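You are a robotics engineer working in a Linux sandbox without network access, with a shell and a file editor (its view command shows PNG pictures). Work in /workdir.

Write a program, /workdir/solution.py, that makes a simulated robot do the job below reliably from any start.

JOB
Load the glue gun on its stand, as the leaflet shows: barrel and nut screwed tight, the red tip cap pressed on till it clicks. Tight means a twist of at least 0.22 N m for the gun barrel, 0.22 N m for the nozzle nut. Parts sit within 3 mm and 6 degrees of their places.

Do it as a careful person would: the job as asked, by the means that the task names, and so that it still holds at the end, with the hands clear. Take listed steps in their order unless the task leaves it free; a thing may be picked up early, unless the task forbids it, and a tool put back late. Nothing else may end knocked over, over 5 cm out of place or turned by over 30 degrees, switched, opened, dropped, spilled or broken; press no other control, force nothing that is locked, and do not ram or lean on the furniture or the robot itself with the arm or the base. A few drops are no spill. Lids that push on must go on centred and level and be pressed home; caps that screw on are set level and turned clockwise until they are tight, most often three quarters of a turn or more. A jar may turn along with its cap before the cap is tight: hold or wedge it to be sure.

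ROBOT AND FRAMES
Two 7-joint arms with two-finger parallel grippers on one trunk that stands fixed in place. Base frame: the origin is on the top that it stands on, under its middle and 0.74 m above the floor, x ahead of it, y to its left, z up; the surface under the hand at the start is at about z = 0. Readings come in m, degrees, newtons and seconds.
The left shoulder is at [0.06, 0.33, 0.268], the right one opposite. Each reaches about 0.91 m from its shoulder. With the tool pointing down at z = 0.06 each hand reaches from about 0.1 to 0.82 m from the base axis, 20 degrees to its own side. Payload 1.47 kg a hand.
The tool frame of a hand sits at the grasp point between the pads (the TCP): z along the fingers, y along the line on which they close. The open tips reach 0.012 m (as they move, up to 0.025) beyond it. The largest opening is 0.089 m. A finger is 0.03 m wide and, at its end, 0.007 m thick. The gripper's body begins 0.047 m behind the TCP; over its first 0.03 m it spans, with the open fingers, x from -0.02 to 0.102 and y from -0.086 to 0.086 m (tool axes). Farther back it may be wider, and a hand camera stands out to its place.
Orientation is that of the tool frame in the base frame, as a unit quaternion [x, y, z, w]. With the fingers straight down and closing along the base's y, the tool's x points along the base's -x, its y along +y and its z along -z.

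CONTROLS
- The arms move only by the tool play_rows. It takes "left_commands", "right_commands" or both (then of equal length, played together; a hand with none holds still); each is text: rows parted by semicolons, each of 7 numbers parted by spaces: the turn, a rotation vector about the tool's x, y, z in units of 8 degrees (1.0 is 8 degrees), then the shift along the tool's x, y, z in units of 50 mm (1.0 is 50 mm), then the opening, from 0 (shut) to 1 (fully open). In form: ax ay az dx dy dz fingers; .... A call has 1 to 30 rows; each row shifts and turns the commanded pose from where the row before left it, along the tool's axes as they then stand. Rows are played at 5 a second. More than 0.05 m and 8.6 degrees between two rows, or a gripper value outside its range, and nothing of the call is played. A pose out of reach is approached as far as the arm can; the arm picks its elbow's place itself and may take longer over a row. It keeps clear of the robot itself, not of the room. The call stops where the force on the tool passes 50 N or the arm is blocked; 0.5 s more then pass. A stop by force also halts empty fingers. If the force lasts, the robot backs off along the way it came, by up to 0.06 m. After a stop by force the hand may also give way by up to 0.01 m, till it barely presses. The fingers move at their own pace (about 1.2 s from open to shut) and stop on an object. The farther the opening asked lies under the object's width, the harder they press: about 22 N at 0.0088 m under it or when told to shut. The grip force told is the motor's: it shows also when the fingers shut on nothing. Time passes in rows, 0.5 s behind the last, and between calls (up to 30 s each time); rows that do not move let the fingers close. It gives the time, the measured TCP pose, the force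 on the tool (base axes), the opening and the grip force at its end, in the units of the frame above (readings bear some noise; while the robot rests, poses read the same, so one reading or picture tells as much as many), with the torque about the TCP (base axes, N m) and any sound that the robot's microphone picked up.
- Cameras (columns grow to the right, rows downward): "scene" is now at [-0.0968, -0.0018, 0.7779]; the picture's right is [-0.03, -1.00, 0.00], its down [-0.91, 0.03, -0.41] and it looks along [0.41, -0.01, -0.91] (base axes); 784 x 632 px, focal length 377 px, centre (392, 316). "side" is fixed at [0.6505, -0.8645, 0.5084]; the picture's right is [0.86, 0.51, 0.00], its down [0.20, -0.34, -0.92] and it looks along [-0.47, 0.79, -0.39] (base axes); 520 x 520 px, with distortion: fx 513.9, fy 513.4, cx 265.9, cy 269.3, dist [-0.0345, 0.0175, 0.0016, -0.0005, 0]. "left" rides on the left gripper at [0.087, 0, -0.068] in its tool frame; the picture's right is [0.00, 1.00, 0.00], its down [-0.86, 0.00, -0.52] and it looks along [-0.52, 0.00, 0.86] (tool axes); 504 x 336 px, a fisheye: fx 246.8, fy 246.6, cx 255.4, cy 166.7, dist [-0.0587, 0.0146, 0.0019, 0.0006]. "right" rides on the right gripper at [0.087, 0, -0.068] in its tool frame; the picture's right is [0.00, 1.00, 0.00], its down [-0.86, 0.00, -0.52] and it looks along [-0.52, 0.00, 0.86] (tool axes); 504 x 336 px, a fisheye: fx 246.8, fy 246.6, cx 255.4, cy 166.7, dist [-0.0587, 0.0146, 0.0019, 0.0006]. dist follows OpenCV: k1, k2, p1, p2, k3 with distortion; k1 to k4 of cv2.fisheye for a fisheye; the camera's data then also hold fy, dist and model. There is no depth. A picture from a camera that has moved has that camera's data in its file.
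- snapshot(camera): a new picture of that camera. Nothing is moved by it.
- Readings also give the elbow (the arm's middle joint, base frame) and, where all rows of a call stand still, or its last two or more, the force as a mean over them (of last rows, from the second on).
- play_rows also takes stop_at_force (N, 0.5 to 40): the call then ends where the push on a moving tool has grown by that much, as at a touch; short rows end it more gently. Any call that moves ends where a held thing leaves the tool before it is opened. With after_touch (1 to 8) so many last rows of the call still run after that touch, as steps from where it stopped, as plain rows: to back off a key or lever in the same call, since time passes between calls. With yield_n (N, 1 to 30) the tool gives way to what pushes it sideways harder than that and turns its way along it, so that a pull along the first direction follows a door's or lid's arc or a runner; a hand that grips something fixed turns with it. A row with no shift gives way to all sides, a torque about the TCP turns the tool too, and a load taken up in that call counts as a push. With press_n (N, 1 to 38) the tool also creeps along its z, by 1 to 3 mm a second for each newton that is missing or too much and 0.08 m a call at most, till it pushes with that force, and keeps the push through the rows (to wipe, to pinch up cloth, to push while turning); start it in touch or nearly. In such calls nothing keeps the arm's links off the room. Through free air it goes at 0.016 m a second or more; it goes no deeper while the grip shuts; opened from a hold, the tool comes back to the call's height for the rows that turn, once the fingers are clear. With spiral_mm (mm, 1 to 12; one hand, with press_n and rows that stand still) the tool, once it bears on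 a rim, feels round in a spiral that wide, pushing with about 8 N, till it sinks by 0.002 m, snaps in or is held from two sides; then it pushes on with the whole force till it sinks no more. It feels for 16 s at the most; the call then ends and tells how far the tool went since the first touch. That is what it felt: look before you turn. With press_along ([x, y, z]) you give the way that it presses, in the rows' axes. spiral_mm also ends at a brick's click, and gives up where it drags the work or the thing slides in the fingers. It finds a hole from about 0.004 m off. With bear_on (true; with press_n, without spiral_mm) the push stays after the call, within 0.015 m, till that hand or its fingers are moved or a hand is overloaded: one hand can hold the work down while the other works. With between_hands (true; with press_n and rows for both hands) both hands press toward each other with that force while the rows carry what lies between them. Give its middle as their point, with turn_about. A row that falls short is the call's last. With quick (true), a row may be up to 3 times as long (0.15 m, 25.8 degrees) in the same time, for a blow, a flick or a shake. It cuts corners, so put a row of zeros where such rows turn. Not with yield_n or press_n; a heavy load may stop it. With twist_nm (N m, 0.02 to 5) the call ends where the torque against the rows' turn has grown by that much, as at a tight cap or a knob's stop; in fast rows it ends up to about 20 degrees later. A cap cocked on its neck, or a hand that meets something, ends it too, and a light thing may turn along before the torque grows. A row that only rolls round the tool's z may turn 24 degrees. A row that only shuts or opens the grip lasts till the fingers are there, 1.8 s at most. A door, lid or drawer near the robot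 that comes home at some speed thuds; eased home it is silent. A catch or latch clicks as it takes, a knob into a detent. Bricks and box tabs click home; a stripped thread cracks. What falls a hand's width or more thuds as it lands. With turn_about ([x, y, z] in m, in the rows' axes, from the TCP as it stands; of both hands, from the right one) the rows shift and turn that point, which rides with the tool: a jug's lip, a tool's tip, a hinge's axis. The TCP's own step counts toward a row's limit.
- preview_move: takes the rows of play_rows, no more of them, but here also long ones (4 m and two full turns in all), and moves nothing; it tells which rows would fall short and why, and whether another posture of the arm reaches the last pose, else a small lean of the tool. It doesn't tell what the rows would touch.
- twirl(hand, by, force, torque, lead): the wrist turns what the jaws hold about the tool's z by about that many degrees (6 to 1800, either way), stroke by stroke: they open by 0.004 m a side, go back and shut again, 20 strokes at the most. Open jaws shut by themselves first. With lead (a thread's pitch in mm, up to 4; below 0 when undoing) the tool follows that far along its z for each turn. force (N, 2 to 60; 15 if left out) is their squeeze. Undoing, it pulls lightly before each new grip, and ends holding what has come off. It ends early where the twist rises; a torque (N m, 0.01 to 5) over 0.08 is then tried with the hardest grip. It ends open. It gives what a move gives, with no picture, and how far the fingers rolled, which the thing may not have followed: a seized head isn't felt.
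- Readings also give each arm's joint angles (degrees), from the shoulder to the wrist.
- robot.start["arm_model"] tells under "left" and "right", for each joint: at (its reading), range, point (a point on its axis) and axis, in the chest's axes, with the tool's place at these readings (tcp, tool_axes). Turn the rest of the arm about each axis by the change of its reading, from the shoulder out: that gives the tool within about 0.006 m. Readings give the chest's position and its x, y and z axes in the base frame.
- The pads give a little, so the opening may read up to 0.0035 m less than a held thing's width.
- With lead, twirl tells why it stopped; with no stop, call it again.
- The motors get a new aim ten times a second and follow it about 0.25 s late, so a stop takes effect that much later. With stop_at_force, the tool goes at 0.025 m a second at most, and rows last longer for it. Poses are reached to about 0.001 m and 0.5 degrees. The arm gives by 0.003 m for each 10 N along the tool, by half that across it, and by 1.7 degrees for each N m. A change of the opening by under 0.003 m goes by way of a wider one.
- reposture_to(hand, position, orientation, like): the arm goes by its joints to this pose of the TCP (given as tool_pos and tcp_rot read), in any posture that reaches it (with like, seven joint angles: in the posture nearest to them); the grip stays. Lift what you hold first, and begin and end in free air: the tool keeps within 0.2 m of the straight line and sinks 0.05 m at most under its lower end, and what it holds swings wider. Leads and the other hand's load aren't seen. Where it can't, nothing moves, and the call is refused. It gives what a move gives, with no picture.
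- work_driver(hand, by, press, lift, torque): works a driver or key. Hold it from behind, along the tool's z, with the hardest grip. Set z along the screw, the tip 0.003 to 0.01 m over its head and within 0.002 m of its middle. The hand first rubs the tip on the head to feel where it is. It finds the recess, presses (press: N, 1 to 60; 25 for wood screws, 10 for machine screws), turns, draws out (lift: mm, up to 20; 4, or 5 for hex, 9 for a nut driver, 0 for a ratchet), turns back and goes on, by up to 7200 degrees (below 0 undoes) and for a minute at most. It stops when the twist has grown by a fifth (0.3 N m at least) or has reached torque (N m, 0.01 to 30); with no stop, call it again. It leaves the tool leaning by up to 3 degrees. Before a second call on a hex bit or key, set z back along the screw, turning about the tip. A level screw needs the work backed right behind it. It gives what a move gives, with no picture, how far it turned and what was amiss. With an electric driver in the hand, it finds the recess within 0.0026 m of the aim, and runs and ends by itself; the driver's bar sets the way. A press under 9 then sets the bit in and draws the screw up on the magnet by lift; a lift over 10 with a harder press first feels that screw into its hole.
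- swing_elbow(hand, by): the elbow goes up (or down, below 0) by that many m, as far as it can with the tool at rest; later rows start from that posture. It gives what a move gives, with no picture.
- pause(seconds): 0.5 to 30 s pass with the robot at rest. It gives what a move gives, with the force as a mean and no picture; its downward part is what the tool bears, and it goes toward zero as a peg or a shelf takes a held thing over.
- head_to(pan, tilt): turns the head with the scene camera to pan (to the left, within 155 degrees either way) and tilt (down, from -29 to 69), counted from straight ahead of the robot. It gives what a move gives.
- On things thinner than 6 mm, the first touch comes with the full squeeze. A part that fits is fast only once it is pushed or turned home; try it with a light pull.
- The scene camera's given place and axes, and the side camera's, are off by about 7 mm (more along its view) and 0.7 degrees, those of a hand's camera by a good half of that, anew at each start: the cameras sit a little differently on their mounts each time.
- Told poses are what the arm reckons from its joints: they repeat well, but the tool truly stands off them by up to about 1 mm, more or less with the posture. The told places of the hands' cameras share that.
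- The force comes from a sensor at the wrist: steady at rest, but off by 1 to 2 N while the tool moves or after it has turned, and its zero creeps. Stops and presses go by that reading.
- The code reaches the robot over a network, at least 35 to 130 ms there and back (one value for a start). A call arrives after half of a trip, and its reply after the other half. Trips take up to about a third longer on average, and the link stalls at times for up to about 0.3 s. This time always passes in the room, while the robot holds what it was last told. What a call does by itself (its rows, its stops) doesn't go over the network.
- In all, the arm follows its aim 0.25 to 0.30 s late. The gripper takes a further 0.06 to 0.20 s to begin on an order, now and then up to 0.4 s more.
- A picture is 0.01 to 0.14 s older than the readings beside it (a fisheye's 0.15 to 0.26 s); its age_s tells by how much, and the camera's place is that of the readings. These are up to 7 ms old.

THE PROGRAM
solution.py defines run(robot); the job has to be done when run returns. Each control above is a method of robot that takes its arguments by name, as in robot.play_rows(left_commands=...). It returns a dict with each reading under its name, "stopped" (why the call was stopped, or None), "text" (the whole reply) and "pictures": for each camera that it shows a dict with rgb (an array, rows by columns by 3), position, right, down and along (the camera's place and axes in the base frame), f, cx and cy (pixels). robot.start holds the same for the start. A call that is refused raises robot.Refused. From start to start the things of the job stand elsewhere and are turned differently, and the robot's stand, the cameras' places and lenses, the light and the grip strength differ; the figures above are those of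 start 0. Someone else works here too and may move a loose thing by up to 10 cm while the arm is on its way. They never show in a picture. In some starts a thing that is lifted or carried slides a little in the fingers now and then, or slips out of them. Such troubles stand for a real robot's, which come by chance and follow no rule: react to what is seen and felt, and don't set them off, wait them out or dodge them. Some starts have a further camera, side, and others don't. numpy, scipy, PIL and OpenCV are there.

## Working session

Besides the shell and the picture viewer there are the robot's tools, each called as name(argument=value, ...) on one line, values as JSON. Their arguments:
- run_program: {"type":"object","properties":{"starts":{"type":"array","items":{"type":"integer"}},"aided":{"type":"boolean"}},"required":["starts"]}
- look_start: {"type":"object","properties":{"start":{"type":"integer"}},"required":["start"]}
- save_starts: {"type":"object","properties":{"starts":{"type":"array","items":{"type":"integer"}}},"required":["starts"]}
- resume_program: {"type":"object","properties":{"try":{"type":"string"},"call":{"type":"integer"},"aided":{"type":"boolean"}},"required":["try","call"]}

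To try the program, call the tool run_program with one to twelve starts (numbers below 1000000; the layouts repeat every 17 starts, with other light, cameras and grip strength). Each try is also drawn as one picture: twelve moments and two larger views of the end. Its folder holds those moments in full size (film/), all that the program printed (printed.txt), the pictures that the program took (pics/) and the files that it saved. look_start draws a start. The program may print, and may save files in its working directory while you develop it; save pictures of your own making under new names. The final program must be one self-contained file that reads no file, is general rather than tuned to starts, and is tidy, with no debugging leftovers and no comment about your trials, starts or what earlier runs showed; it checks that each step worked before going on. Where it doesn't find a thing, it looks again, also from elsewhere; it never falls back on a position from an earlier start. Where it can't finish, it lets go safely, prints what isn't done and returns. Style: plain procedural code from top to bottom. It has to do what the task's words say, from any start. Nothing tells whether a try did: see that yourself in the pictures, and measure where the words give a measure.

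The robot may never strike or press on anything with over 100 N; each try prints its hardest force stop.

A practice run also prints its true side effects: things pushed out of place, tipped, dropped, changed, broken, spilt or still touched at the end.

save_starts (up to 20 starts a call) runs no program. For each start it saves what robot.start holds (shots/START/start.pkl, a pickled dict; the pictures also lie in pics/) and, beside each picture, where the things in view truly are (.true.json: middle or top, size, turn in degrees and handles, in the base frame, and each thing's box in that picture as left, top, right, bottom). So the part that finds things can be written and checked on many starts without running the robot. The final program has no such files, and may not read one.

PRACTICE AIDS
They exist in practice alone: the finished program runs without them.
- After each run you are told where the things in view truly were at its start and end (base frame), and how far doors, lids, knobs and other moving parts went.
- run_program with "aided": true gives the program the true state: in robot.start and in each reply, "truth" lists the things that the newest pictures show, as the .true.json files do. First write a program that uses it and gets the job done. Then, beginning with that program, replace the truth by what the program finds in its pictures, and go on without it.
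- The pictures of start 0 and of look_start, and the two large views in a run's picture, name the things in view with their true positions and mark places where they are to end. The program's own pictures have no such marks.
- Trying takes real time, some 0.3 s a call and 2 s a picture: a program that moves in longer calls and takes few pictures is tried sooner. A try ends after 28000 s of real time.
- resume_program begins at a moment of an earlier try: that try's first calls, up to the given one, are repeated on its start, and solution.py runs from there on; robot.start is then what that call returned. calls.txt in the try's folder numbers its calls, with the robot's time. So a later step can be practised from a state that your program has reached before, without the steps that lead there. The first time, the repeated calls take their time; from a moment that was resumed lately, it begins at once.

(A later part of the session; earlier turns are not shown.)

run_program(starts=[300,301,302,303,304,305,306,307,308,309,310,311], aided=false)

```text
start 300: the program ran to its end; ended at 684 s after 238 calls; force stops 0; side effects: none; picture: runs/039_start300/film.png
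truly, at the start (base frame, m): pusher disc middle [0.408, -0.109, 0.009], turned -109.0 degrees; short glue cartridge middle [0.345, 0.044, 0.051], turned 19.0 degrees; neck seal middle [0.482, -0.211, 0.015], turned -48.0 degrees; bead nozzle middle [0.523, -0.117, 0.034], turned -135.0 degrees; gun barrel middle [0.218, 0.045, 0.05], turned -89.0 degrees; nozzle nut middle [0.119, -0.011, 0.015], turned -174.0 degrees; tip cap middle [0.353, -0.27, 0.01], turned -149.0 degrees; leaflet middle [0.5, 0.104, 0.133], turned -45.0 degrees
truly, at the end (base frame, m): pusher disc middle [0.282, -0.115, 0.061], turned -104.0 degrees; short glue cartridge middle [0.282, -0.115, 0.103], turned 73.0 degrees; neck seal middle [0.282, -0.115, 0.144], turned 96.0 degrees; bead nozzle middle [0.282, -0.115, 0.181], turned -102.0 degrees; gun barrel middle [0.281, -0.115, 0.091], turned -126.0 degrees; nozzle nut middle [0.281, -0.115, 0.147], turned -40.0 degrees; tip cap middle [0.282, -0.115, 0.213], turned -85.0 degrees
The glue gun is loaded.

start 301: the program ran to its end; ended at 682 s after 238 calls; force stops 0; side effects: none; picture: runs/039_start301/film.png
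truly, at the start (base frame, m): pusher disc middle [0.606, 0.271, 0.009], turned -53.0 degrees; short glue cartridge middle [0.366, 0.268, 0.051], turned -133.0 degrees; neck seal middle [0.245, -0.035, 0.027], turned -135.0 degrees; bead nozzle middle [0.33, -0.039, 0.034], turned -38.0 degrees; gun barrel middle [0.481, 0.215, 0.05], turned -101.0 degrees; nozzle nut middle [0.233, 0.03, 0.015], turned -64.0 degrees; tip cap middle [0.175, 0.237, 0.01], turned -6.0 degrees; leaflet middle [0.562, -0.014, 0.133], turned -133.0 degrees
truly, at the end (base frame, m): pusher disc middle [0.31, 0.143, 0.061], turned -80.0 degrees; short glue cartridge middle [0.31, 0.143, 0.103], turned -176.0 degrees; neck seal middle [0.31, 0.143, 0.144], turned -92.0 degrees; bead nozzle middle [0.31, 0.142, 0.181], turned -58.0 degrees; gun barrel middle [0.31, 0.143, 0.091], turned -154.0 degrees; nozzle nut middle [0.31, 0.143, 0.147], turned 100.0 degrees; tip cap middle [0.31, 0.142, 0.213], turned 31.0 degrees
The glue gun is loaded.

start 302: the program ran to its end; ended at 578 s after 202 calls; force stops 0; side effects: none; picture: runs/039_start302/film.png
truly, at the start (base frame, m): pusher disc middle [0.391, 0.085, 0.009], turned 49.0 degrees; short glue cartridge middle [0.379, -0.073, 0.051], turned -90.0 degrees; neck seal middle [0.398, -0.352, 0.027], turned -90.0 degrees; bead nozzle middle [0.317, -0.45, 0.034], turned 173.0 degrees; gun barrel middle [0.456, -0.096, 0.05], turned 137.0 degrees; nozzle nut middle [0.267, -0.083, 0.015], turned 60.0 degrees; tip cap middle [0.309, -0.305, 0.01], turned 125.0 degrees; leaflet middle [0.622, -0.158, 0.133], turned -90.0 degrees
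truly, at the end (base frame, m): pusher disc middle [0.318, -0.18, 0.061], turned 29.0 degrees; short glue cartridge middle [0.318, -0.181, 0.103], turned -70.0 degrees; neck seal middle [0.317, -0.181, 0.144], turned 152.0 degrees; bead nozzle middle [0.318, -0.181, 0.181], turned -80.0 degrees; gun barrel middle [0.318, -0.18, 0.091], turned 117.0 degrees; nozzle nut middle [0.318, -0.18, 0.147], turned 117.0 degrees; tip cap middle [0.318, -0.181, 0.213], turned 156.0 degrees
The glue gun is loaded.

start 303: the simulator could not run this start; take another

start 304: the program ran to its end; ended at 856 s after 327 calls; force stops 0; side effects: none; picture: runs/039_start304/film.png
truly, at the start (base frame, m): pusher disc middle [0.417, -0.05, 0.009], turned 93.0 degrees; short glue cartridge middle [0.315, 0.042, 0.051], turned 53.0 degrees; neck seal middle [0.495, -0.217, 0.019], turned -24.0 degrees; bead nozzle middle [0.416, -0.25, 0.034], turned 9.0 degrees; gun barrel middle [0.148, 0.038, 0.05], turned 30.0 degrees; nozzle nut middle [0.16, -0.174, 0.015], turned -75.0 degrees; tip cap middle [0.529, -0.348, 0.01], turned -134.0 degrees; leaflet middle [0.5, 0.104, 0.133], turned -45.0 degrees
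truly, at the end (base frame, m): pusher disc middle [0.281, -0.115, 0.061], turned 133.0 degrees; short glue cartridge middle [0.281, -0.115, 0.103], turned -44.0 degrees; neck seal middle [0.282, -0.115, 0.144], turned 65.0 degrees; bead nozzle middle [0.281, -0.114, 0.181], turned -89.0 degrees; gun barrel middle [0.281, -0.115, 0.091], turned 29.0 degrees; nozzle nut middle [0.281, -0.115, 0.147], turned 45.0 degrees; tip cap middle [0.281, -0.114, 0.213], turned -50.0 degrees
The disc slipped out of the fingers.
The barrel slipped out of the fingers.
The glue gun is loaded.

start 305: the program ran to its end; ended at 920 s after 359 calls; force stops 0; side effects: none; picture: runs/039_start305/film.png
truly, at the start (base frame, m): pusher disc middle [0.372, -0.259, 0.009], turned 138.0 degrees; short glue cartridge middle [0.258, -0.042, 0.051], turned 64.0 degrees; neck seal middle [0.298, -0.352, 0.027], turned -90.0 degrees; bead nozzle middle [0.304, -0.307, 0.034], turned -49.0 degrees; gun barrel middle [0.065, -0.163, 0.05], turned 12.0 degrees; nozzle nut middle [0.238, -0.444, 0.015], turned -124.0 degrees; tip cap middle [0.422, -0.431, 0.01], turned 20.0 degrees; leaflet middle [0.527, -0.18, 0.133], turned -90.0 degrees
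truly, at the end (base frame, m): pusher disc middle [0.218, -0.18, 0.061], turned 120.0 degrees; short glue cartridge middle [0.218, -0.18, 0.103], turned 17.0 degrees; neck seal middle [0.218, -0.18, 0.144], turned 65.0 degrees; bead nozzle middle [0.218, -0.18, 0.181], turned -100.0 degrees; gun barrel middle [0.218, -0.18, 0.091], turned 8.0 degrees; nozzle nut middle [0.218, -0.18, 0.147], turned 90.0 degrees; tip cap middle [0.218, -0.18, 0.213], turned 30.0 degrees
The cap slipped out of the fingers.
The glue gun is loaded.

start 306: the program ran to its end; ended at 729 s after 269 calls; force stops 0; side effects: none; picture: runs/039_start306/film.png
truly, at the start (base frame, m): pusher disc middle [0.275, -0.24, 0.009], turned 161.0 degrees; short glue cartridge middle [0.201, 0.069, 0.051], turned 149.0 degrees; neck seal middle [0.472, -0.192, 0.021], turned -57.0 degrees; bead nozzle middle [0.431, -0.132, 0.034], turned 26.0 degrees; gun barrel middle [0.127, -0.159, 0.05], turned 91.0 degrees; nozzle nut middle [0.369, -0.034, 0.015], turned 4.0 degrees; tip cap middle [0.353, -0.279, 0.01], turned -79.0 degrees; leaflet middle [0.543, 0.029, 0.133], turned -51.0 degrees
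truly, at the end (base frame, m): pusher disc middle [0.281, -0.115, 0.061], turned 155.0 degrees; short glue cartridge middle [0.281, -0.114, 0.103], turned 131.0 degrees; neck seal middle [0.282, -0.114, 0.144], turned -70.0 degrees; bead nozzle middle [0.282, -0.114, 0.181], turned -20.0 degrees; gun barrel middle [0.281, -0.115, 0.091], turned 36.0 degrees; nozzle nut middle [0.281, -0.115, 0.147], turned 103.0 degrees; tip cap middle [0.282, -0.114, 0.213], turned 8.0 degrees
The glue gun is loaded.

start 307: the program ran to its end; ended at 689 s after 248 calls; force stops 0; side effects: none; picture: runs/039_start307/film.png
truly, at the start (base frame, m): pusher disc middle [0.343, -0.232, 0.009], turned 28.0 degrees; short glue cartridge middle [0.133, 0.114, 0.051], turned 17.0 degrees; neck seal middle [0.46, -0.18, 0.027], turned -45.0 degrees; bead nozzle middle [0.326, -0.335, 0.034], turned 174.0 degrees; gun barrel middle [0.461, -0.084, 0.05], turned -145.0 degrees; nozzle nut middle [0.355, -0.036, 0.015], turned 24.0 degrees; tip cap middle [0.286, -0.4, 0.01], turned 151.0 degrees; leaflet middle [0.541, 0.062, 0.133], turned -47.0 degrees
truly, at the end (base frame, m): pusher disc middle [0.281, -0.115, 0.061], turned 43.0 degrees; short glue cartridge middle [0.282, -0.115, 0.103], turned 74.0 degrees; neck seal middle [0.281, -0.115, 0.144], turned 35.0 degrees; bead nozzle middle [0.282, -0.115, 0.181], turned 83.0 degrees; gun barrel middle [0.281, -0.115, 0.091], turned -91.0 degrees; nozzle nut middle [0.281, -0.115, 0.147], turned 162.0 degrees; tip cap middle [0.282, -0.115, 0.213], turned -148.0 degrees
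The glue gun is loaded.

start 308: the program ran to its end; ended at 701 s after 254 calls; force stops 0; side effects: none; picture: runs/039_start308/film.png
truly, at the start (base frame, m): pusher disc middle [0.391, -0.08, 0.009], turned -102.0 degrees; short glue cartridge middle [0.144, -0.212, 0.051], turned 131.0 degrees; neck seal middle [0.482, -0.208, 0.015], turned -46.0 degrees; bead nozzle middle [0.349, -0.031, 0.034], turned 64.0 degrees; gun barrel middle [0.19, 0.036, 0.05], turned 3.0 degrees; nozzle nut middle [0.535, -0.325, 0.015], turned 168.0 degrees; tip cap middle [0.369, -0.185, 0.01], turned 144.0 degrees; leaflet middle [0.503, 0.086, 0.133], turned -43.0 degrees
truly, at the end (base frame, m): pusher disc middle [0.281, -0.115, 0.061], turned -49.0 degrees; short glue cartridge middle [0.281, -0.115, 0.103], turned 30.0 degrees; neck seal middle [0.281, -0.115, 0.144], turned -84.0 degrees; bead nozzle middle [0.282, -0.115, 0.181], turned -156.0 degrees; gun barrel middle [0.281, -0.115, 0.091], turned -34.0 degrees; nozzle nut middle [0.281, -0.115, 0.147], turned 39.0 degrees; tip cap middle [0.282, -0.115, 0.213], turned -132.0 degrees
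The barrel slipped out of the fingers.
The glue gun is loaded.

start 309: the program ran to its end; ended at 688 s after 224 calls; force stops 0; side effects: none; picture: runs/039_start309/film.png
truly, at the start (base frame, m): pusher disc middle [0.347, 0.028, 0.009], turned -73.0 degrees; short glue cartridge middle [0.248, 0.112, 0.051], turned 39.0 degrees; neck seal middle [0.46, -0.18, 0.027], turned -45.0 degrees; bead nozzle middle [0.504, -0.343, 0.034], turned 9.0 degrees; gun barrel middle [0.151, -0.018, 0.05], turned 175.0 degrees; nozzle nut middle [0.386, -0.264, 0.015], turned -151.0 degrees; tip cap middle [0.567, -0.136, 0.01], turned 45.0 degrees; leaflet middle [0.5, 0.104, 0.133], turned -45.0 degrees
truly, at the end (base frame, m): pusher disc middle [0.281, -0.114, 0.061], turned -119.0 degrees; short glue cartridge middle [0.281, -0.115, 0.103], turned -17.0 degrees; neck seal middle [0.281, -0.115, 0.144], turned -135.0 degrees; bead nozzle middle [0.281, -0.115, 0.181], turned -173.0 degrees; gun barrel middle [0.281, -0.115, 0.091], turned -163.0 degrees; nozzle nut middle [0.281, -0.115, 0.147], turned 14.0 degrees; tip cap middle [0.281, -0.115, 0.213], turned 69.0 degrees
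The glue gun is loaded.

start 310: the program ran to its end; ended at 644 s after 227 calls; force stops 0; side effects: none; picture: runs/039_start310/film.png
truly, at the start (base frame, m): pusher disc middle [0.169, -0.059, 0.009], turned -147.0 degrees; short glue cartridge middle [0.3, 0.029, 0.051], turned -105.0 degrees; neck seal middle [0.46, -0.18, 0.027], turned -45.0 degrees; bead nozzle middle [0.53, -0.168, 0.034], turned -32.0 degrees; gun barrel middle [0.155, 0.067, 0.05], turned -141.0 degrees; nozzle nut middle [0.403, -0.385, 0.015], turned -114.0 degrees; tip cap middle [0.405, -0.202, 0.01], turned -147.0 degrees; leaflet middle [0.52, 0.04, 0.133], turned -46.0 degrees
truly, at the end (base frame, m): pusher disc middle [0.281, -0.114, 0.061], turned -103.0 degrees; short glue cartridge middle [0.282, -0.114, 0.103], turned -150.0 degrees; neck seal middle [0.281, -0.114, 0.144], turned 130.0 degrees; bead nozzle middle [0.281, -0.115, 0.181], turned 104.0 degrees; gun barrel middle [0.281, -0.115, 0.091], turned -155.0 degrees; nozzle nut middle [0.281, -0.115, 0.147], turned 75.0 degrees; tip cap middle [0.281, -0.115, 0.213], turned -143.0 degrees
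The glue gun is loaded.

start 311: the program ran to its end; ended at 1000 s after 376 calls; force stops 0; side effects: none; picture: runs/039_start311/film.png
truly, at the start (base frame, m): pusher disc middle [0.115, -0.077, 0.009], turned -72.0 degrees; short glue cartridge middle [0.215, -0.038, 0.051], turned -23.0 degrees; neck seal middle [0.398, -0.252, 0.027], turned -90.0 degrees; bead nozzle middle [0.471, -0.244, 0.034], turned 50.0 degrees; gun barrel middle [0.384, 0.207, 0.05], turned -63.0 degrees; nozzle nut middle [0.452, -0.009, 0.015], turned 13.0 degrees; tip cap middle [0.264, -0.401, 0.01], turned 144.0 degrees; leaflet middle [0.613, -0.089, 0.133], turned -93.0 degrees
truly, at the end (base frame, m): pusher disc middle [0.318, -0.08, 0.061], turned 28.0 degrees; short glue cartridge middle [0.318, -0.08, 0.103], turned -9.0 degrees; neck seal middle [0.318, -0.08, 0.144], turned -106.0 degrees; bead nozzle middle [0.318, -0.08, 0.181], turned 14.0 degrees; gun barrel middle [0.318, -0.08, 0.091], turned -80.0 degrees; nozzle nut middle [0.318, -0.08, 0.147], turned 140.0 degrees; tip cap middle [0.318, -0.08, 0.213], turned 108.0 degrees
The cap slipped out of the fingers.
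The glue gun is loaded.
```

View /workdir/runs/039_start311/film.png

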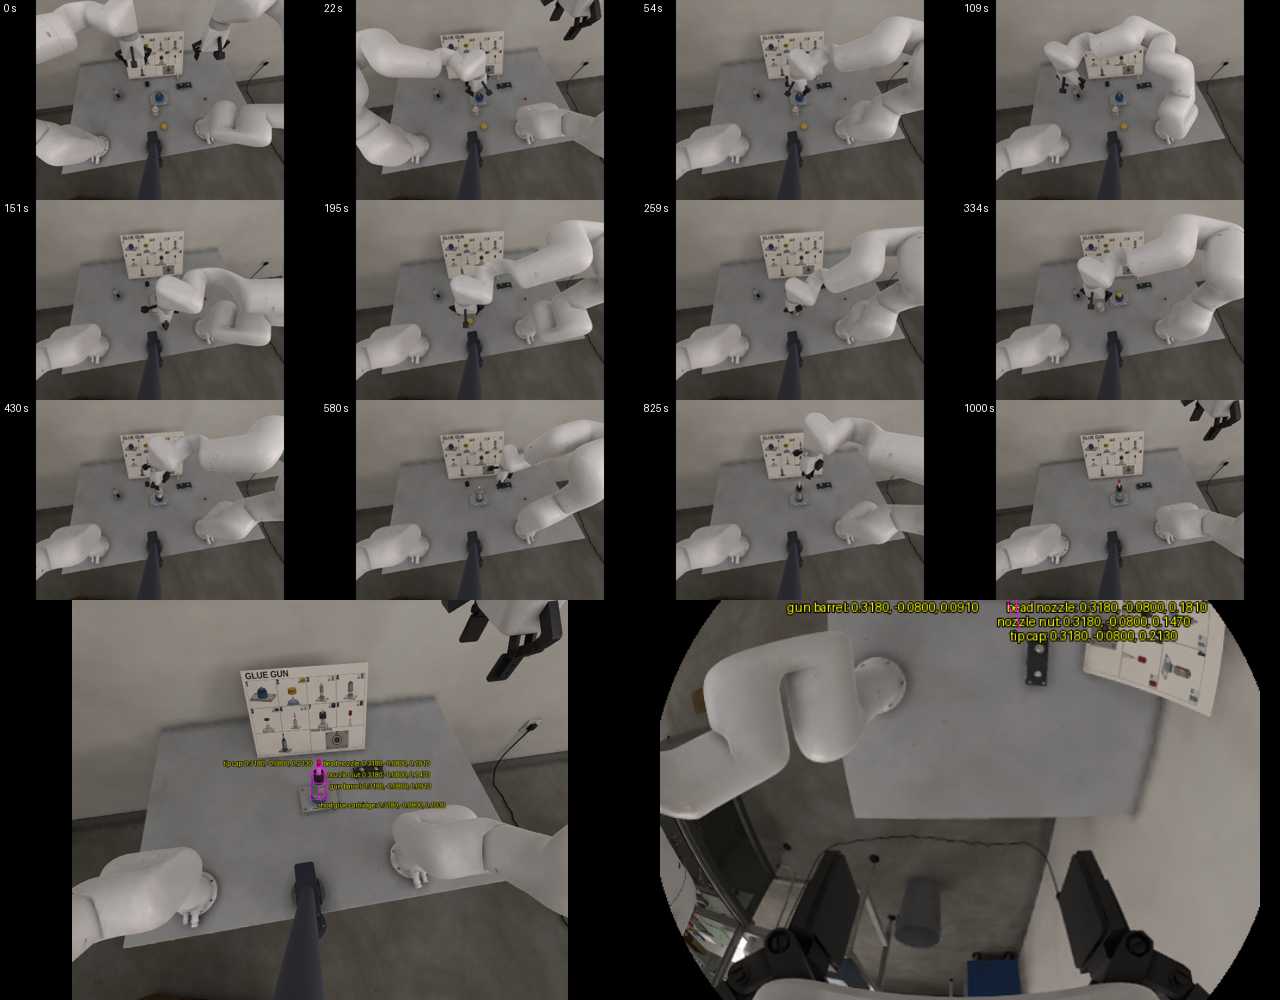

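```bash
cd /workdir && cat src/b2_find.py; sed -n '1,/^def match(/p' src/b_vision.py
```

```text
# ---------------------------------------------------------------- calibrating on the stand

def screw_map(view, place, reach, step):
    """How much each spot round a place looks like a screw head: a dark socket in a bright ring."""
    span = np.arange(-round(reach / step), round(reach / step) + 1) * step
    spots = (place + grid(span, span, [0])).reshape(len(span), len(span), 3)
    pixels = project(view, spots)
    light = sample(view['light'], pixels)
    socket = cv2.GaussianBlur(light, (0, 0), 1.9 * MM / step) - cv2.GaussianBlur(light, (0, 0), 1.1 * MM / step)
    return spots, socket * cv2.erode(sample(view['free'], pixels), np.ones((9, 9)))


def sight_screws(views, stand):
    """Finds the stand's turn and, for each view and screw, the screw's pixel."""
    maps = [cv2.dilate(screw_map(view, at_height(stand, SCREWS[0, 2]), 0.11, MM / 2)[1], np.ones((11, 11)))
            for view in views]
    shifts = grid(np.arange(-35, 36), np.arange(-35, 36), [0]) * MM

    def scores_at(yaw):
        cells = ((0.11 + SCREWS @ turn(Z, yaw).T + shifts[:, None]) * 2 / MM).round().astype(int)
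        return np.array([np.sort(socket[cells[..., 0], cells[..., 1]])[:, :2].sum(axis=1) for socket in maps])

    yaw = max(range(180), key=lambda yaw: scores_at(yaw).max(axis=1).sum())
    marks = []
    for view, shift in zip(views, shifts[scores_at(yaw).argmax(axis=1)]):
        for screw in SCREWS:
            spots, socket = screw_map(view, stand + shift + turn(Z, yaw) @ screw, 0.0115, MM / 10)
            spots, socket = spots[65:-65, 65:-65].reshape(-1, 3), socket[65:-65, 65:-65].ravel()
            if socket.max() > 0.01:
                marks.append((view, screw, project(view, spots[socket.argmax()])))
    return yaw, marks


def solve_mount(views, stand):
    """Gives the camera's mounting error and the stand's pose, or None if the screws don't agree."""
    yaw, marks = sight_screws(views, stand)

    def misses(x):
        place, rotation = at_height(x[6:8], 0), turn(Z, x[8])
        seen = [project(mounted(view, x[:6]), place + rotation @ screw) - pixel for view, screw, pixel in marks]
        return np.concatenate([x[:3] / 0.05, x[3:6] / 0.05, *seen])

    x = np.r_[np.zeros(6), stand[:2], yaw]
    for loss in ('soft_l1', 'cauchy'):
        x = least_squares(misses, x, loss=loss, f_scale=0.4, x_scale='jac').x
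    agreeing = (np.linalg.norm(misses(x)[6:].reshape(-1, 2), axis=1) < 1).sum()
    mount, foot = x[:6], at_height(x[6:8], 0)

    def brass(yaw):
        inlet = foot + (INLET + grid([-0.002, 0.002], [-0.008, 0, 0.008], [0])) @ turn(Z, yaw).T
        return np.sum([sample(view['colours']['yellow'], project(mounted(view, mount), inlet)[None]) for view in views])

    return (mount, dict(foot=foot, yaw=max(x[8], x[8] + 180, key=brass))) if agreeing >= 15 else None

# ---------------------------------------------------------------- pictures

def project(view, points):
    q = (points - view['eye']) @ view['axes']
    if view['dist'] is None:
        scale = 1 / np.maximum(q[..., 2], 0.02)
    else:
        off = np.hypot(q[..., 0], q[..., 1]) + 1e-9
        angle = np.arctan2(off, q[..., 2])
        scale = angle * np.polyval(view['dist'], angle * angle) / off
    return q[..., :2] * scale[..., None] * view['focal'] + view['centre']


def sample(image, pixels):
    return cv2.remap(image, pixels.astype(np.float32), None, cv2.INTER_LINEAR)


def camera_of(picture):
    fisheye = picture.get('model') == 'fisheye'
    return dict(rgb=np.asarray(picture['rgb'], np.float32), eye=np.array(picture['position']),
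                axes=np.column_stack([picture['right'], picture['down'], picture['along']]),
                focal=np.float32([picture['f'], picture.get('fy', picture['f'])]),
                centre=np.float32([picture['cx'], picture['cy']]), blocks=np.zeros((0, 8)),
                dist=np.float32([*picture['dist'][::-1], 1]) if fisheye else None)


def ramp(value, low, high):
    return np.clip((value - low) / (high - low), 0, 1)


def add_maps(view, free, table_points):
    """Adds edge directions and colour shares, both measured against the bare table."""
    view['free'] = free.astype(np.float32)
    pixels = project(view, table_points)[None]
    pixels = pixels[:, sample(view['free'], pixels)[0] > 0.9]
    if pixels.shape[1] < 10:
        pixels = np.argwhere(free)[None, ::97, ::-1]
    rgb = cv2.GaussianBlur(view['rgb'], (0, 0), 0.7)
    level = np.log(rgb / np.median(sample(rgb, pixels)[0], axis=0) * 0.9 + 0.1)
    light = level.mean(axis=2)
    red, blue = level[..., 0] - level[..., 1], level[..., 2] - level[..., 1]
    tint = np.hypot(red, blue)
    warm = cv2.GaussianBlur(red / 2 - blue, (0, 0), 0.7)
    from_head = view['dist'] is None
    gleam = ramp(cv2.morphologyEx(light, cv2.MORPH_TOPHAT, np.ones((13, 13) if from_head else (35, 35))), 0.1, 0.25)
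    view['light'] = light
    colours = dict(
        blue=ramp(blue - red, 0.4, 0.8) * ramp(blue, 0.1, 0.25),
        yellow=ramp(-blue, 0.35, 0.7) * ramp(-red, -0.6, -0.4) * ramp(red, -0.15, 0),
        red=ramp(red, 0.4, 0.7),
        green=ramp(-red, 0.12, 0.35) * ramp(-blue, 0.04, 0.2),
        black=ramp(-light, 0.4, 0.7) * ramp(-tint, -0.4, -0.25),
        cream=ramp(warm, 0.025, 0.065) * ramp(-tint, -0.35, -0.2) * ramp(light, -0.7, -0.4),
        pale=np.maximum(ramp(warm, 0.01, 0.035), 0.6 * gleam) * ramp(-tint, -0.2, -0.12) * ramp(light, -0.7, -0.4),
        table=ramp(-np.abs(warm), -0.035, -0.02) * ramp(-np.abs(light), -0.6, -0.4),
        grey=ramp(-tint, -0.2, -0.1) * ramp(-warm, -0.08, -0.04))
    ink = cv2.morphologyEx(light, cv2.MORPH_BLACKHAT, np.ones((7, 7))) > 0.09
    paper = cv2.morphologyEx(colours['cream'] ** 2 * (light > -0.2), cv2.MORPH_CLOSE, np.ones((9, 9)))
    colours['print'] = cv2.morphologyEx(ink * paper, cv2.MORPH_CLOSE, np.ones((31, 31))) if from_head else paper
    view['colours'] = {name: share * view['free'] for name, share in colours.items()}
    du = cv2.Scharr(level, cv2.CV_32F, 1, 0) / 32
    dv = cv2.Scharr(level, cv2.CV_32F, 0, 1) / 32
    tensor = np.dstack([(du * du).sum(2), (du * dv).sum(2), (dv * dv).sum(2)])
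    energy = tensor[..., 0] + tensor[..., 2]
    grain = 6 * np.median(sample(energy, pixels)) + 2e-4
    strongest = cv2.GaussianBlur(cv2.dilate(energy, np.ones((3, 3))), (0, 0), 0.8)
    view['edges'] = np.dstack([tensor * (free / (strongest + grain))[..., None], free]).astype(np.float32)
    view['busy'] = cv2.dilate(np.float32(energy * free > 2 * grain), np.ones((7, 7)))
    return view


def arm_joints(model, angles):
    """Places of an arm's joints and its TCP, and the axes of these joints and of the tool, in the chest's axes."""
    points = np.array(model['point'] + [model['tcp']])
    axes = unit(np.array(model['axis'] + model['tool_axes']))
    for i, change in enumerate(np.subtract(angles, model['at'])):
        rotation = turn(axes[i], change)
        points[i:] = (points[i:] - points[i]) @ rotation.T + points[i]
        axes[i:] = axes[i:] @ rotation.T
    return points, axes


def scene_view(picture, reading, arm_model):
    """The head camera's picture, with the robot's own body masked."""
    view = camera_of(picture)
    limbs = [([0, 0, 0], [0, 0, 0.03], 0.05), ([0.048, 0, 0.09], [-0.03, 0, 0.09], 0.028)]
    for hand in SHOULDER:
        joints = arm_joints(arm_model[hand], reading[hand + '_joint angles'])[0] + reading['chest position']
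        chain = [at_height(joints[0], 0.01), *joints]
        limbs += [(a, b, 0.06) for a, b in zip(chain, chain[1:])]
    free = np.ones(view['rgb'].shape[:2], np.uint8)
    ball = unit(grid([-1, 0, 1], [-1, 0, 1], [-1, 0, 1]))
    for a, b, radius in limbs:
        hull = cv2.convexHull(project(view, np.vstack([a + ball * radius, b + ball * radius])).astype(np.int32))
        cv2.fillConvexPoly(free, hull, 0)
    return add_maps(view, free, grid(np.arange(0.08, 0.36, 0.01), np.arange(-0.22, 0.22, 0.01), [0]))


def hand_view(picture, reading, hand, mount, leaflet):
    """A hand camera's picture, with the fingers masked. mount corrects the camera's told place."""
    view = camera_of(picture)
    view['tool_axes'] = view['axes'] @ CAMERA_AXES.T
    view['tcp'] = np.array(reading[hand + '_tool_pos'])
    view.update(mounted(view, mount))
    width = reading[hand + '_gripper_width']
    tip, half = tip_reach(width), width / 2
    rows, columns = np.indices(view['rgb'].shape[:2])
    free = (np.hypot(columns - view['centre'][0], rows - view['centre'][1]) < 0.98 * view['focal'][0]).astype(np.uint8)
    finger = [grid([-0.015, 0.015], [half, half + 0.008], [tip, tip - 0.06]),
              grid([-0.015, 0.015], [half, half + 0.015], [tip - 0.02, tip - 0.06]),
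              grid([-0.015, 0.018], [half, half + 0.024], [tip - 0.04, tip - 0.07]),
              grid([-0.015, 0.018], [half, half + 0.06], [tip - 0.055, tip - 0.08])]
    for box, side in itertools.product(finger, (1, -1)):
        corners = (box * [1, side, 1]) @ view['tool_axes'].T + view['tcp']
        cv2.fillConvexPoly(free, cv2.convexHull(project(view, corners).round().astype(np.int32)), 0)
    free[int(0.915 * len(free)):] = 0
    free = cv2.erode(free, np.ones((3, 3)))
    span = np.linspace(-1, 1, 31) * (0.08 + 0.3 * view['tcp'][2])
    table = at_height(view['tcp'], 0) + grid(span, span, [0])
    outward = np.linalg.norm(table - leaflet['foot'] / 2, axis=1)
    surely_table = (outward < max(0.35, np.median(outward))) & ~behind_leaflet(leaflet, table, view['eye'])
    return add_maps(view, free, table[surely_table])


def mounted(view, mount):
    return dict(view, eye=view['tcp'] + view['tool_axes'] @ (CAMERA_PLACE + mount[:3]),
                axes=view['tool_axes'] @ Rotation.from_rotvec(mount[3:]).as_matrix() @ CAMERA_AXES)


def behind_leaflet(leaflet, points, eye):
    """Which points the leaflet hides from the eye, or lie beyond its back."""
    axes = turn(Z, leaflet['yaw']) @ turn(X, 90 - BOARD_LEAN)
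    local, origin = (points - leaflet['foot']) @ axes, (eye - leaflet['foot']) @ axes
    crossing = local + (origin - local) * (local[:, 2:] / (local[:, 2:] - origin[2] + 1e-9))
    hidden = (local[:, 2] < 0.004) & (np.abs(crossing[:, 0]) < BOARD_HALF + 0.005)
    depth = (points - leaflet['foot']) @ turn(Z, leaflet['yaw'])[:, 1]
    return hidden | (depth > WALL_BEHIND) | ((depth > 0) & (np.abs(local[:, 0]) < BOARD_HALF))


# ---------------------------------------------------------------- matching shapes

def hidden_by(body, points, eye):
    outline = outline_of(body['name'])
    steps = np.arange(0.0015, outline[-1, 1] + 0.03, 0.002)[:, None, None]
    path = points + steps * unit(eye - points) - body['foot']
    height = path @ body['axis']
    radius = np.sqrt(np.maximum((path * path).sum(-1) - height ** 2, 0))
    wall = np.interp(height, outline[:, 1], outline[:, 0], left=0, right=0) - 0.0004
    return ((radius < wall) & (radius > SHAPES[body['name']].get('bore', 0) * MM)).any(axis=0)


def body_edges(body, eye, toward, side):
    """Points and tangents of a body's rims and of its outline as an eye sees it."""
    shape, outline = SHAPES[body['name']], outline_of(body['name'])
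    foot, axis = body['foot'], body['axis']
    spacing = max(radius_of(body['name']), length_of(body['name']) / 3) / 7

    def circle(radius, height):
        angle = np.linspace(0, 2 * np.pi, 2 * int(np.pi * radius / spacing) + 2, endpoint=False)[:, None]
        return (foot + height * axis + radius * (np.cos(angle) * toward + np.sin(angle) * side),
                np.cos(angle) * side - np.sin(angle) * toward)

    pieces = [circle(radius, height) for radius, height in [*outline, *np.array(shape.get('rings', [])) * MM]]
    above, distance = (eye - foot) @ axis, (eye - foot) @ toward + 1e-9
    for (r0, h0), (r1, h1) in zip(outline, outline[1:]):
        cosine = (r0 + (r1 - r0) * (above - h0) / (h1 - h0)) / distance if h1 > h0 else 1
        for sign in (1, -1) if abs(cosine) < 1 else ():
            out = cosine * toward + sign * np.sqrt(1 - cosine ** 2) * side
            a, b = foot + h0 * axis + r0 * out, foot + h1 * axis + r1 * out
            line = np.linspace(a, b, int((h1 - h0) / spacing) + 3)[1:-1]
            pieces.append((line, np.tile(unit(b - a), (len(line), 1))))
    for height in shape.get('knurl', ()) if abs(above) < distance < 0.35 else ():
        band = circle(outline[0, 0], height * MM)[0]
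        pieces.append((band, np.tile(axis, (len(band), 1))))
    points, tangents = (np.vstack(part) for part in zip(*pieces))
    seen = ~hidden_by(body, points, eye)
    return points[seen], tangents[seen]


def body_pattern(body, eye):
    """What a body shows to an eye: edge points with tangents, points on it and points round it."""
    shape, outline = SHAPES[body['name']], outline_of(body['name'])
    foot, axis = body['foot'], body['axis']
    side = unit(np.cross(axis, eye - foot))
    toward = np.cross(side, axis)
    points, tangents = body_edges(body, eye, toward, side)

    height, angle = grid(np.linspace(outline[0, 1], outline[-1, 1], 8)[1:-1], np.arange(8) * np.pi / 4).T
    radius = np.interp(height, outline[:, 1], outline[:, 0])
    radius = (radius + shape['bore'] * MM) / 2 if 'bore' in shape else 0.65 * radius
    inside = foot + np.column_stack([height, radius * np.cos(angle), radius * np.sin(angle)]) @ [axis, toward, side]

    sight = unit(middle_of(body) - eye)
    angle = np.linspace(0, 2 * np.pi, 25)[:, None]
    outward = np.cos(angle) * side + np.sin(angle) * np.cross(sight, side)
    hull = points[(unit(points - eye) @ outward.T).argmax(axis=0)] + 0.005 * outward
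    way = np.r_[0, np.cumsum(np.linalg.norm(np.diff(hull, axis=0), axis=1))]
    around = np.column_stack([np.interp(np.linspace(0, way[-1], 32), way, hull[:, k]) for k in range(3)])
    colour = body.get('colour', shape['colour'])
    return dict(points=points, tangents=tangents, inside=inside, around=around, colour=colour)


def line_pattern(lines, spacing, inside, around, colour):
    points = [np.linspace(a, b, int(np.linalg.norm(b - a) / spacing) + 3)[1:-1] for a, b in lines]
    tangents = [np.tile(unit(p[-1] - p[0]), (len(p), 1)) for p in points]
    return dict(points=np.vstack(points), tangents=np.vstack(tangents), inside=inside, around=around, colour=colour)


def match(view, pattern, shifts):
```

```bash
cd /workdir && cmp solution.py /tmp/final_v1.py && echo same && ls runs | tail -3
```

```text
same
039_start309
039_start310
039_start311
```

run_program(starts=[312,313,314,315,316,320,337,1001,20002,333333,777777,98765], aided=false)

```text
start 312: the program ran to its end; ended at 731 s after 259 calls; force stops 0; side effects: none; picture: runs/040_start312/film.png
truly, at the start (base frame, m): pusher disc middle [0.261, -0.171, 0.009], turned 66.0 degrees; short glue cartridge middle [0.46, -0.026, 0.051], turned 65.0 degrees; neck seal middle [0.398, -0.252, 0.027], turned -90.0 degrees; bead nozzle middle [0.35, -0.191, 0.034], turned -61.0 degrees; gun barrel middle [0.368, 0.228, 0.05], turned -16.0 degrees; nozzle nut middle [0.211, -0.252, 0.015], turned -146.0 degrees; tip cap middle [0.451, -0.127, 0.01], turned 160.0 degrees; leaflet middle [0.621, -0.055, 0.133], turned -89.0 degrees
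truly, at the end (base frame, m): pusher disc middle [0.318, -0.08, 0.061], turned 60.0 degrees; short glue cartridge middle [0.318, -0.08, 0.103], turned 49.0 degrees; neck seal middle [0.318, -0.08, 0.144], turned 55.0 degrees; bead nozzle middle [0.318, -0.081, 0.181], turned -26.0 degrees; gun barrel middle [0.318, -0.08, 0.091], turned 117.0 degrees; nozzle nut middle [0.318, -0.08, 0.147], turned -168.0 degrees; tip cap middle [0.318, -0.081, 0.213], turned 105.0 degrees
The glue gun is loaded.

start 313: the program ran to its end; ended at 667 s after 235 calls; force stops 0; side effects: none; picture: runs/040_start313/film.png
truly, at the start (base frame, m): pusher disc middle [0.135, 0.22, 0.009], turned 15.0 degrees; short glue cartridge middle [0.324, -0.245, 0.051], turned 155.0 degrees; neck seal middle [0.46, -0.18, 0.027], turned -45.0 degrees; bead nozzle middle [0.399, -0.134, 0.034], turned 66.0 degrees; gun barrel middle [0.186, 0.044, 0.05], turned 137.0 degrees; nozzle nut middle [0.386, -0.213, 0.015], turned -131.0 degrees; tip cap middle [0.212, -0.029, 0.01], turned 45.0 degrees; leaflet middle [0.521, 0.071, 0.133], turned -41.0 degrees
truly, at the end (base frame, m): pusher disc middle [0.281, -0.114, 0.061], turned -109.0 degrees; short glue cartridge middle [0.281, -0.115, 0.103], turned 180.0 degrees; neck seal middle [0.281, -0.115, 0.144], turned 133.0 degrees; bead nozzle middle [0.281, -0.115, 0.181], turned 134.0 degrees; gun barrel middle [0.281, -0.115, 0.091], turned 115.0 degrees; nozzle nut middle [0.281, -0.115, 0.147], turned 17.0 degrees; tip cap middle [0.281, -0.115, 0.213], turned -15.0 degrees
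The glue gun is loaded.

start 314: the program ran to its end; ended at 733 s after 237 calls; force stops 0; side effects: none; picture: runs/040_start314/film.png
truly, at the start (base frame, m): pusher disc middle [0.378, 0.266, 0.009], turned 149.0 degrees; short glue cartridge middle [0.521, 0.369, 0.051], turned 13.0 degrees; neck seal middle [0.212, -0.056, 0.015], turned -128.0 degrees; bead nozzle middle [0.301, 0.256, 0.034], turned 31.0 degrees; gun barrel middle [0.509, 0.193, 0.05], turned -22.0 degrees; nozzle nut middle [0.374, 0.054, 0.015], turned -5.0 degrees; tip cap middle [0.392, 0.216, 0.01], turned -121.0 degrees; leaflet middle [0.603, 0.022, 0.133], turned -132.0 degrees
truly, at the end (base frame, m): pusher disc middle [0.31, 0.143, 0.061], turned 52.0 degrees; short glue cartridge middle [0.31, 0.143, 0.103], turned -64.0 degrees; neck seal middle [0.31, 0.143, 0.144], turned -69.0 degrees; bead nozzle middle [0.31, 0.143, 0.181], turned -134.0 degrees; gun barrel middle [0.31, 0.143, 0.091], turned -85.0 degrees; nozzle nut middle [0.31, 0.143, 0.147], turned 138.0 degrees; tip cap middle [0.31, 0.143, 0.213], turned 162.0 degrees
The glue gun is loaded.

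start 315: the simulator could not run this start; take another

start 316: the simulator could not run this start; take another

start 320: the program ran to its end; ended at 1093 s after 391 calls; force stops 0; side effects: none; picture: runs/040_start320/film.png
truly, at the start (base frame, m): pusher disc middle [0.156, 0.197, 0.009], turned -159.0 degrees; short glue cartridge middle [0.189, -0.229, 0.051], turned 45.0 degrees; neck seal middle [0.471, -0.196, 0.015], turned -52.0 degrees; bead nozzle middle [0.156, -0.066, 0.008], turned 56.0 degrees; gun barrel middle [0.21, 0.029, 0.05], turned -44.0 degrees; nozzle nut middle [0.402, -0.075, 0.015], turned -90.0 degrees; tip cap middle [0.47, -0.286, 0.01], turned -109.0 degrees; leaflet middle [0.506, 0.086, 0.133], turned -46.0 degrees
truly, at the end (base frame, m): pusher disc middle [0.282, -0.115, 0.061], turned 34.0 degrees; short glue cartridge middle [0.282, -0.115, 0.103], turned 51.0 degrees; neck seal middle [0.282, -0.115, 0.144], turned 91.0 degrees; bead nozzle middle [0.282, -0.115, 0.181], turned 93.0 degrees; gun barrel middle [0.281, -0.115, 0.091], turned -90.0 degrees; nozzle nut middle [0.281, -0.115, 0.147], turned -145.0 degrees; tip cap middle [0.282, -0.115, 0.213], turned -115.0 degrees
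The glue gun is loaded.

start 337: the program ran to its end; ended at 1022 s after 358 calls; force stops 0; side effects: none; picture: runs/040_start337/film.png
truly, at the start (base frame, m): pusher disc middle [0.156, 0.197, 0.009], turned -159.0 degrees; short glue cartridge middle [0.189, -0.229, 0.051], turned 45.0 degrees; neck seal middle [0.471, -0.196, 0.015], turned -52.0 degrees; bead nozzle middle [0.156, -0.066, 0.008], turned 56.0 degrees; gun barrel middle [0.21, 0.029, 0.05], turned -44.0 degrees; nozzle nut middle [0.402, -0.075, 0.015], turned -90.0 degrees; tip cap middle [0.47, -0.286, 0.01], turned -109.0 degrees; leaflet middle [0.506, 0.086, 0.133], turned -46.0 degrees
truly, at the end (base frame, m): pusher disc middle [0.282, -0.115, 0.061], turned 106.0 degrees; short glue cartridge middle [0.282, -0.115, 0.103], turned 51.0 degrees; neck seal middle [0.282, -0.115, 0.144], turned -113.0 degrees; bead nozzle middle [0.282, -0.114, 0.181], turned -130.0 degrees; gun barrel middle [0.281, -0.115, 0.091], turned 70.0 degrees; nozzle nut middle [0.281, -0.115, 0.147], turned 76.0 degrees; tip cap middle [0.282, -0.114, 0.213], turned -115.0 degrees
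The glue gun is loaded.

start 1001: the simulator could not run this start; take another

start 20002: the program ran to its end; ended at 656 s after 229 calls; force stops 0; side effects: none; picture: runs/040_start20002/film.png
truly, at the start (base frame, m): pusher disc middle [0.134, -0.03, 0.009], turned -20.0 degrees; short glue cartridge middle [0.219, 0.049, 0.051], turned -73.0 degrees; neck seal middle [0.46, -0.18, 0.027], turned -45.0 degrees; bead nozzle middle [0.24, -0.248, 0.034], turned -43.0 degrees; gun barrel middle [0.358, 0.01, 0.05], turned 91.0 degrees; nozzle nut middle [0.599, -0.29, 0.015], turned -115.0 degrees; tip cap middle [0.389, -0.139, 0.01], turned -16.0 degrees; leaflet middle [0.51, 0.092, 0.133], turned -42.0 degrees
truly, at the end (base frame, m): pusher disc middle [0.282, -0.115, 0.061], turned -85.0 degrees; short glue cartridge middle [0.281, -0.114, 0.103], turned -137.0 degrees; neck seal middle [0.281, -0.115, 0.144], turned 171.0 degrees; bead nozzle middle [0.281, -0.115, 0.181], turned 50.0 degrees; gun barrel middle [0.281, -0.115, 0.091], turned 20.0 degrees; nozzle nut middle [0.281, -0.115, 0.147], turned 77.0 degrees; tip cap middle [0.281, -0.115, 0.213], turned 58.0 degrees
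The glue gun is loaded.

start 333333: the program ran to its end; ended at 1090 s after 390 calls; force stops 0; side effects: none; picture: runs/040_start333333/film.png
truly, at the start (base frame, m): pusher disc middle [0.156, 0.197, 0.009], turned -159.0 degrees; short glue cartridge middle [0.189, -0.229, 0.051], turned 45.0 degrees; neck seal middle [0.471, -0.196, 0.015], turned -52.0 degrees; bead nozzle middle [0.156, -0.066, 0.008], turned 56.0 degrees; gun barrel middle [0.21, 0.029, 0.05], turned -44.0 degrees; nozzle nut middle [0.402, -0.075, 0.015], turned -90.0 degrees; tip cap middle [0.47, -0.286, 0.01], turned -109.0 degrees; leaflet middle [0.506, 0.086, 0.133], turned -46.0 degrees
truly, at the end (base frame, m): pusher disc middle [0.281, -0.115, 0.061], turned 107.0 degrees; short glue cartridge middle [0.281, -0.115, 0.103], turned 47.0 degrees; neck seal middle [0.282, -0.114, 0.144], turned 13.0 degrees; bead nozzle middle [0.282, -0.114, 0.181], turned 94.0 degrees; gun barrel middle [0.281, -0.115, 0.091], turned -100.0 degrees; nozzle nut middle [0.281, -0.115, 0.147], turned -161.0 degrees; tip cap middle [0.282, -0.114, 0.213], turned -101.0 degrees
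The glue gun is loaded.

start 777777: the program ran to its end; ended at 651 s after 230 calls; force stops 0; side effects: none; picture: runs/040_start777777/film.png
truly, at the start (base frame, m): pusher disc middle [0.134, -0.03, 0.009], turned -20.0 degrees; short glue cartridge middle [0.219, 0.049, 0.051], turned -73.0 degrees; neck seal middle [0.46, -0.18, 0.027], turned -45.0 degrees; bead nozzle middle [0.24, -0.248, 0.034], turned -43.0 degrees; gun barrel middle [0.358, 0.01, 0.05], turned 91.0 degrees; nozzle nut middle [0.599, -0.29, 0.015], turned -115.0 degrees; tip cap middle [0.389, -0.139, 0.01], turned -16.0 degrees; leaflet middle [0.51, 0.092, 0.133], turned -42.0 degrees
truly, at the end (base frame, m): pusher disc middle [0.282, -0.114, 0.061], turned -86.0 degrees; short glue cartridge middle [0.281, -0.115, 0.103], turned -145.0 degrees; neck seal middle [0.281, -0.115, 0.144], turned 81.0 degrees; bead nozzle middle [0.281, -0.115, 0.181], turned -69.0 degrees; gun barrel middle [0.281, -0.115, 0.091], turned 36.0 degrees; nozzle nut middle [0.281, -0.115, 0.147], turned 79.0 degrees; tip cap middle [0.281, -0.115, 0.213], turned 58.0 degrees
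The glue gun is loaded.

start 98765: the program ran to its end; ended at 678 s after 233 calls; force stops 0; side effects: none; picture: runs/040_start98765/film.png
truly, at the start (base frame, m): pusher disc middle [0.606, 0.271, 0.009], turned -53.0 degrees; short glue cartridge middle [0.366, 0.269, 0.051], turned -133.0 degrees; neck seal middle [0.245, -0.035, 0.027], turned -135.0 degrees; bead nozzle middle [0.33, -0.039, 0.034], turned -38.0 degrees; gun barrel middle [0.481, 0.216, 0.05], turned -101.0 degrees; nozzle nut middle [0.232, 0.03, 0.015], turned -64.0 degrees; tip cap middle [0.175, 0.237, 0.01], turned -6.0 degrees; leaflet middle [0.562, -0.014, 0.133], turned -133.0 degrees
truly, at the end (base frame, m): pusher disc middle [0.31, 0.143, 0.061], turned -71.0 degrees; short glue cartridge middle [0.31, 0.143, 0.103], turned 177.0 degrees; neck seal middle [0.31, 0.142, 0.144], turned 173.0 degrees; bead nozzle middle [0.31, 0.142, 0.181], turned 171.0 degrees; gun barrel middle [0.31, 0.143, 0.091], turned -171.0 degrees; nozzle nut middle [0.31, 0.143, 0.147], turned 107.0 degrees; tip cap middle [0.31, 0.142, 0.213], turned 44.0 degrees
The glue gun is loaded.
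```

```bash
cd /workdir && cmp solution.py /tmp/final_v1.py && echo same && wc -l solution.py && python3 -m py_compile solution.py && echo compiles && grep -nE "open\(|imread|np\.load|pickle|truth|imwrite|\.save\(" solution.py; grep -n "print(" solution.py; ls
```

```text
same
1593 solution.py
compiles
719:        print('The %s slipped out of the fingers.' % job['step'])
1447:        print('The %s is no longer in its place.' % job['fitted'].pop())
1581:        print('The arm stays raised where it is.')
1590:        print('The glue gun is loaded.')
1592:        print('Stopped: %s. Not done: %s.' % (trouble, ', '.join(name for name in STEPS if name not in job['fitted'])))
__pycache__
an0.py
an1.py
build.sh
dev
pics
runs
shots
solution.py
src
src_old1
src_old2
src_old3
src_old4
start0
```

run_program(starts=[332,349])

```text
start 332: the simulator could not run this start; take another

start 349: the program ran to its end; ended at 647 s after 204 calls; force stops 0; side effects: none; picture: runs/041_start349/film.png
truly, at the start (base frame, m): pusher disc middle [0.419, -0.078, 0.009], turned -8.0 degrees; short glue cartridge middle [0.198, 0.029, 0.051], turned 78.0 degrees; neck seal middle [0.499, -0.219, 0.015], turned -66.0 degrees; bead nozzle middle [0.491, -0.283, 0.034], turned -80.0 degrees; gun barrel middle [0.327, -0.009, 0.05], turned 6.0 degrees; nozzle nut middle [0.41, -0.234, 0.015], turned -96.0 degrees; tip cap middle [0.217, -0.045, 0.01], turned 180.0 degrees; leaflet middle [0.502, 0.102, 0.133], turned -47.0 degrees
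truly, at the end (base frame, m): pusher disc middle [0.282, -0.115, 0.061], turned 80.0 degrees; short glue cartridge middle [0.282, -0.115, 0.103], turned 2.0 degrees; neck seal middle [0.282, -0.115, 0.144], turned 16.0 degrees; bead nozzle middle [0.282, -0.115, 0.181], turned 133.0 degrees; gun barrel middle [0.281, -0.115, 0.091], turned 149.0 degrees; nozzle nut middle [0.281, -0.115, 0.147], turned 49.0 degrees; tip cap middle [0.282, -0.115, 0.213], turned 85.0 degrees
The glue gun is loaded.
```

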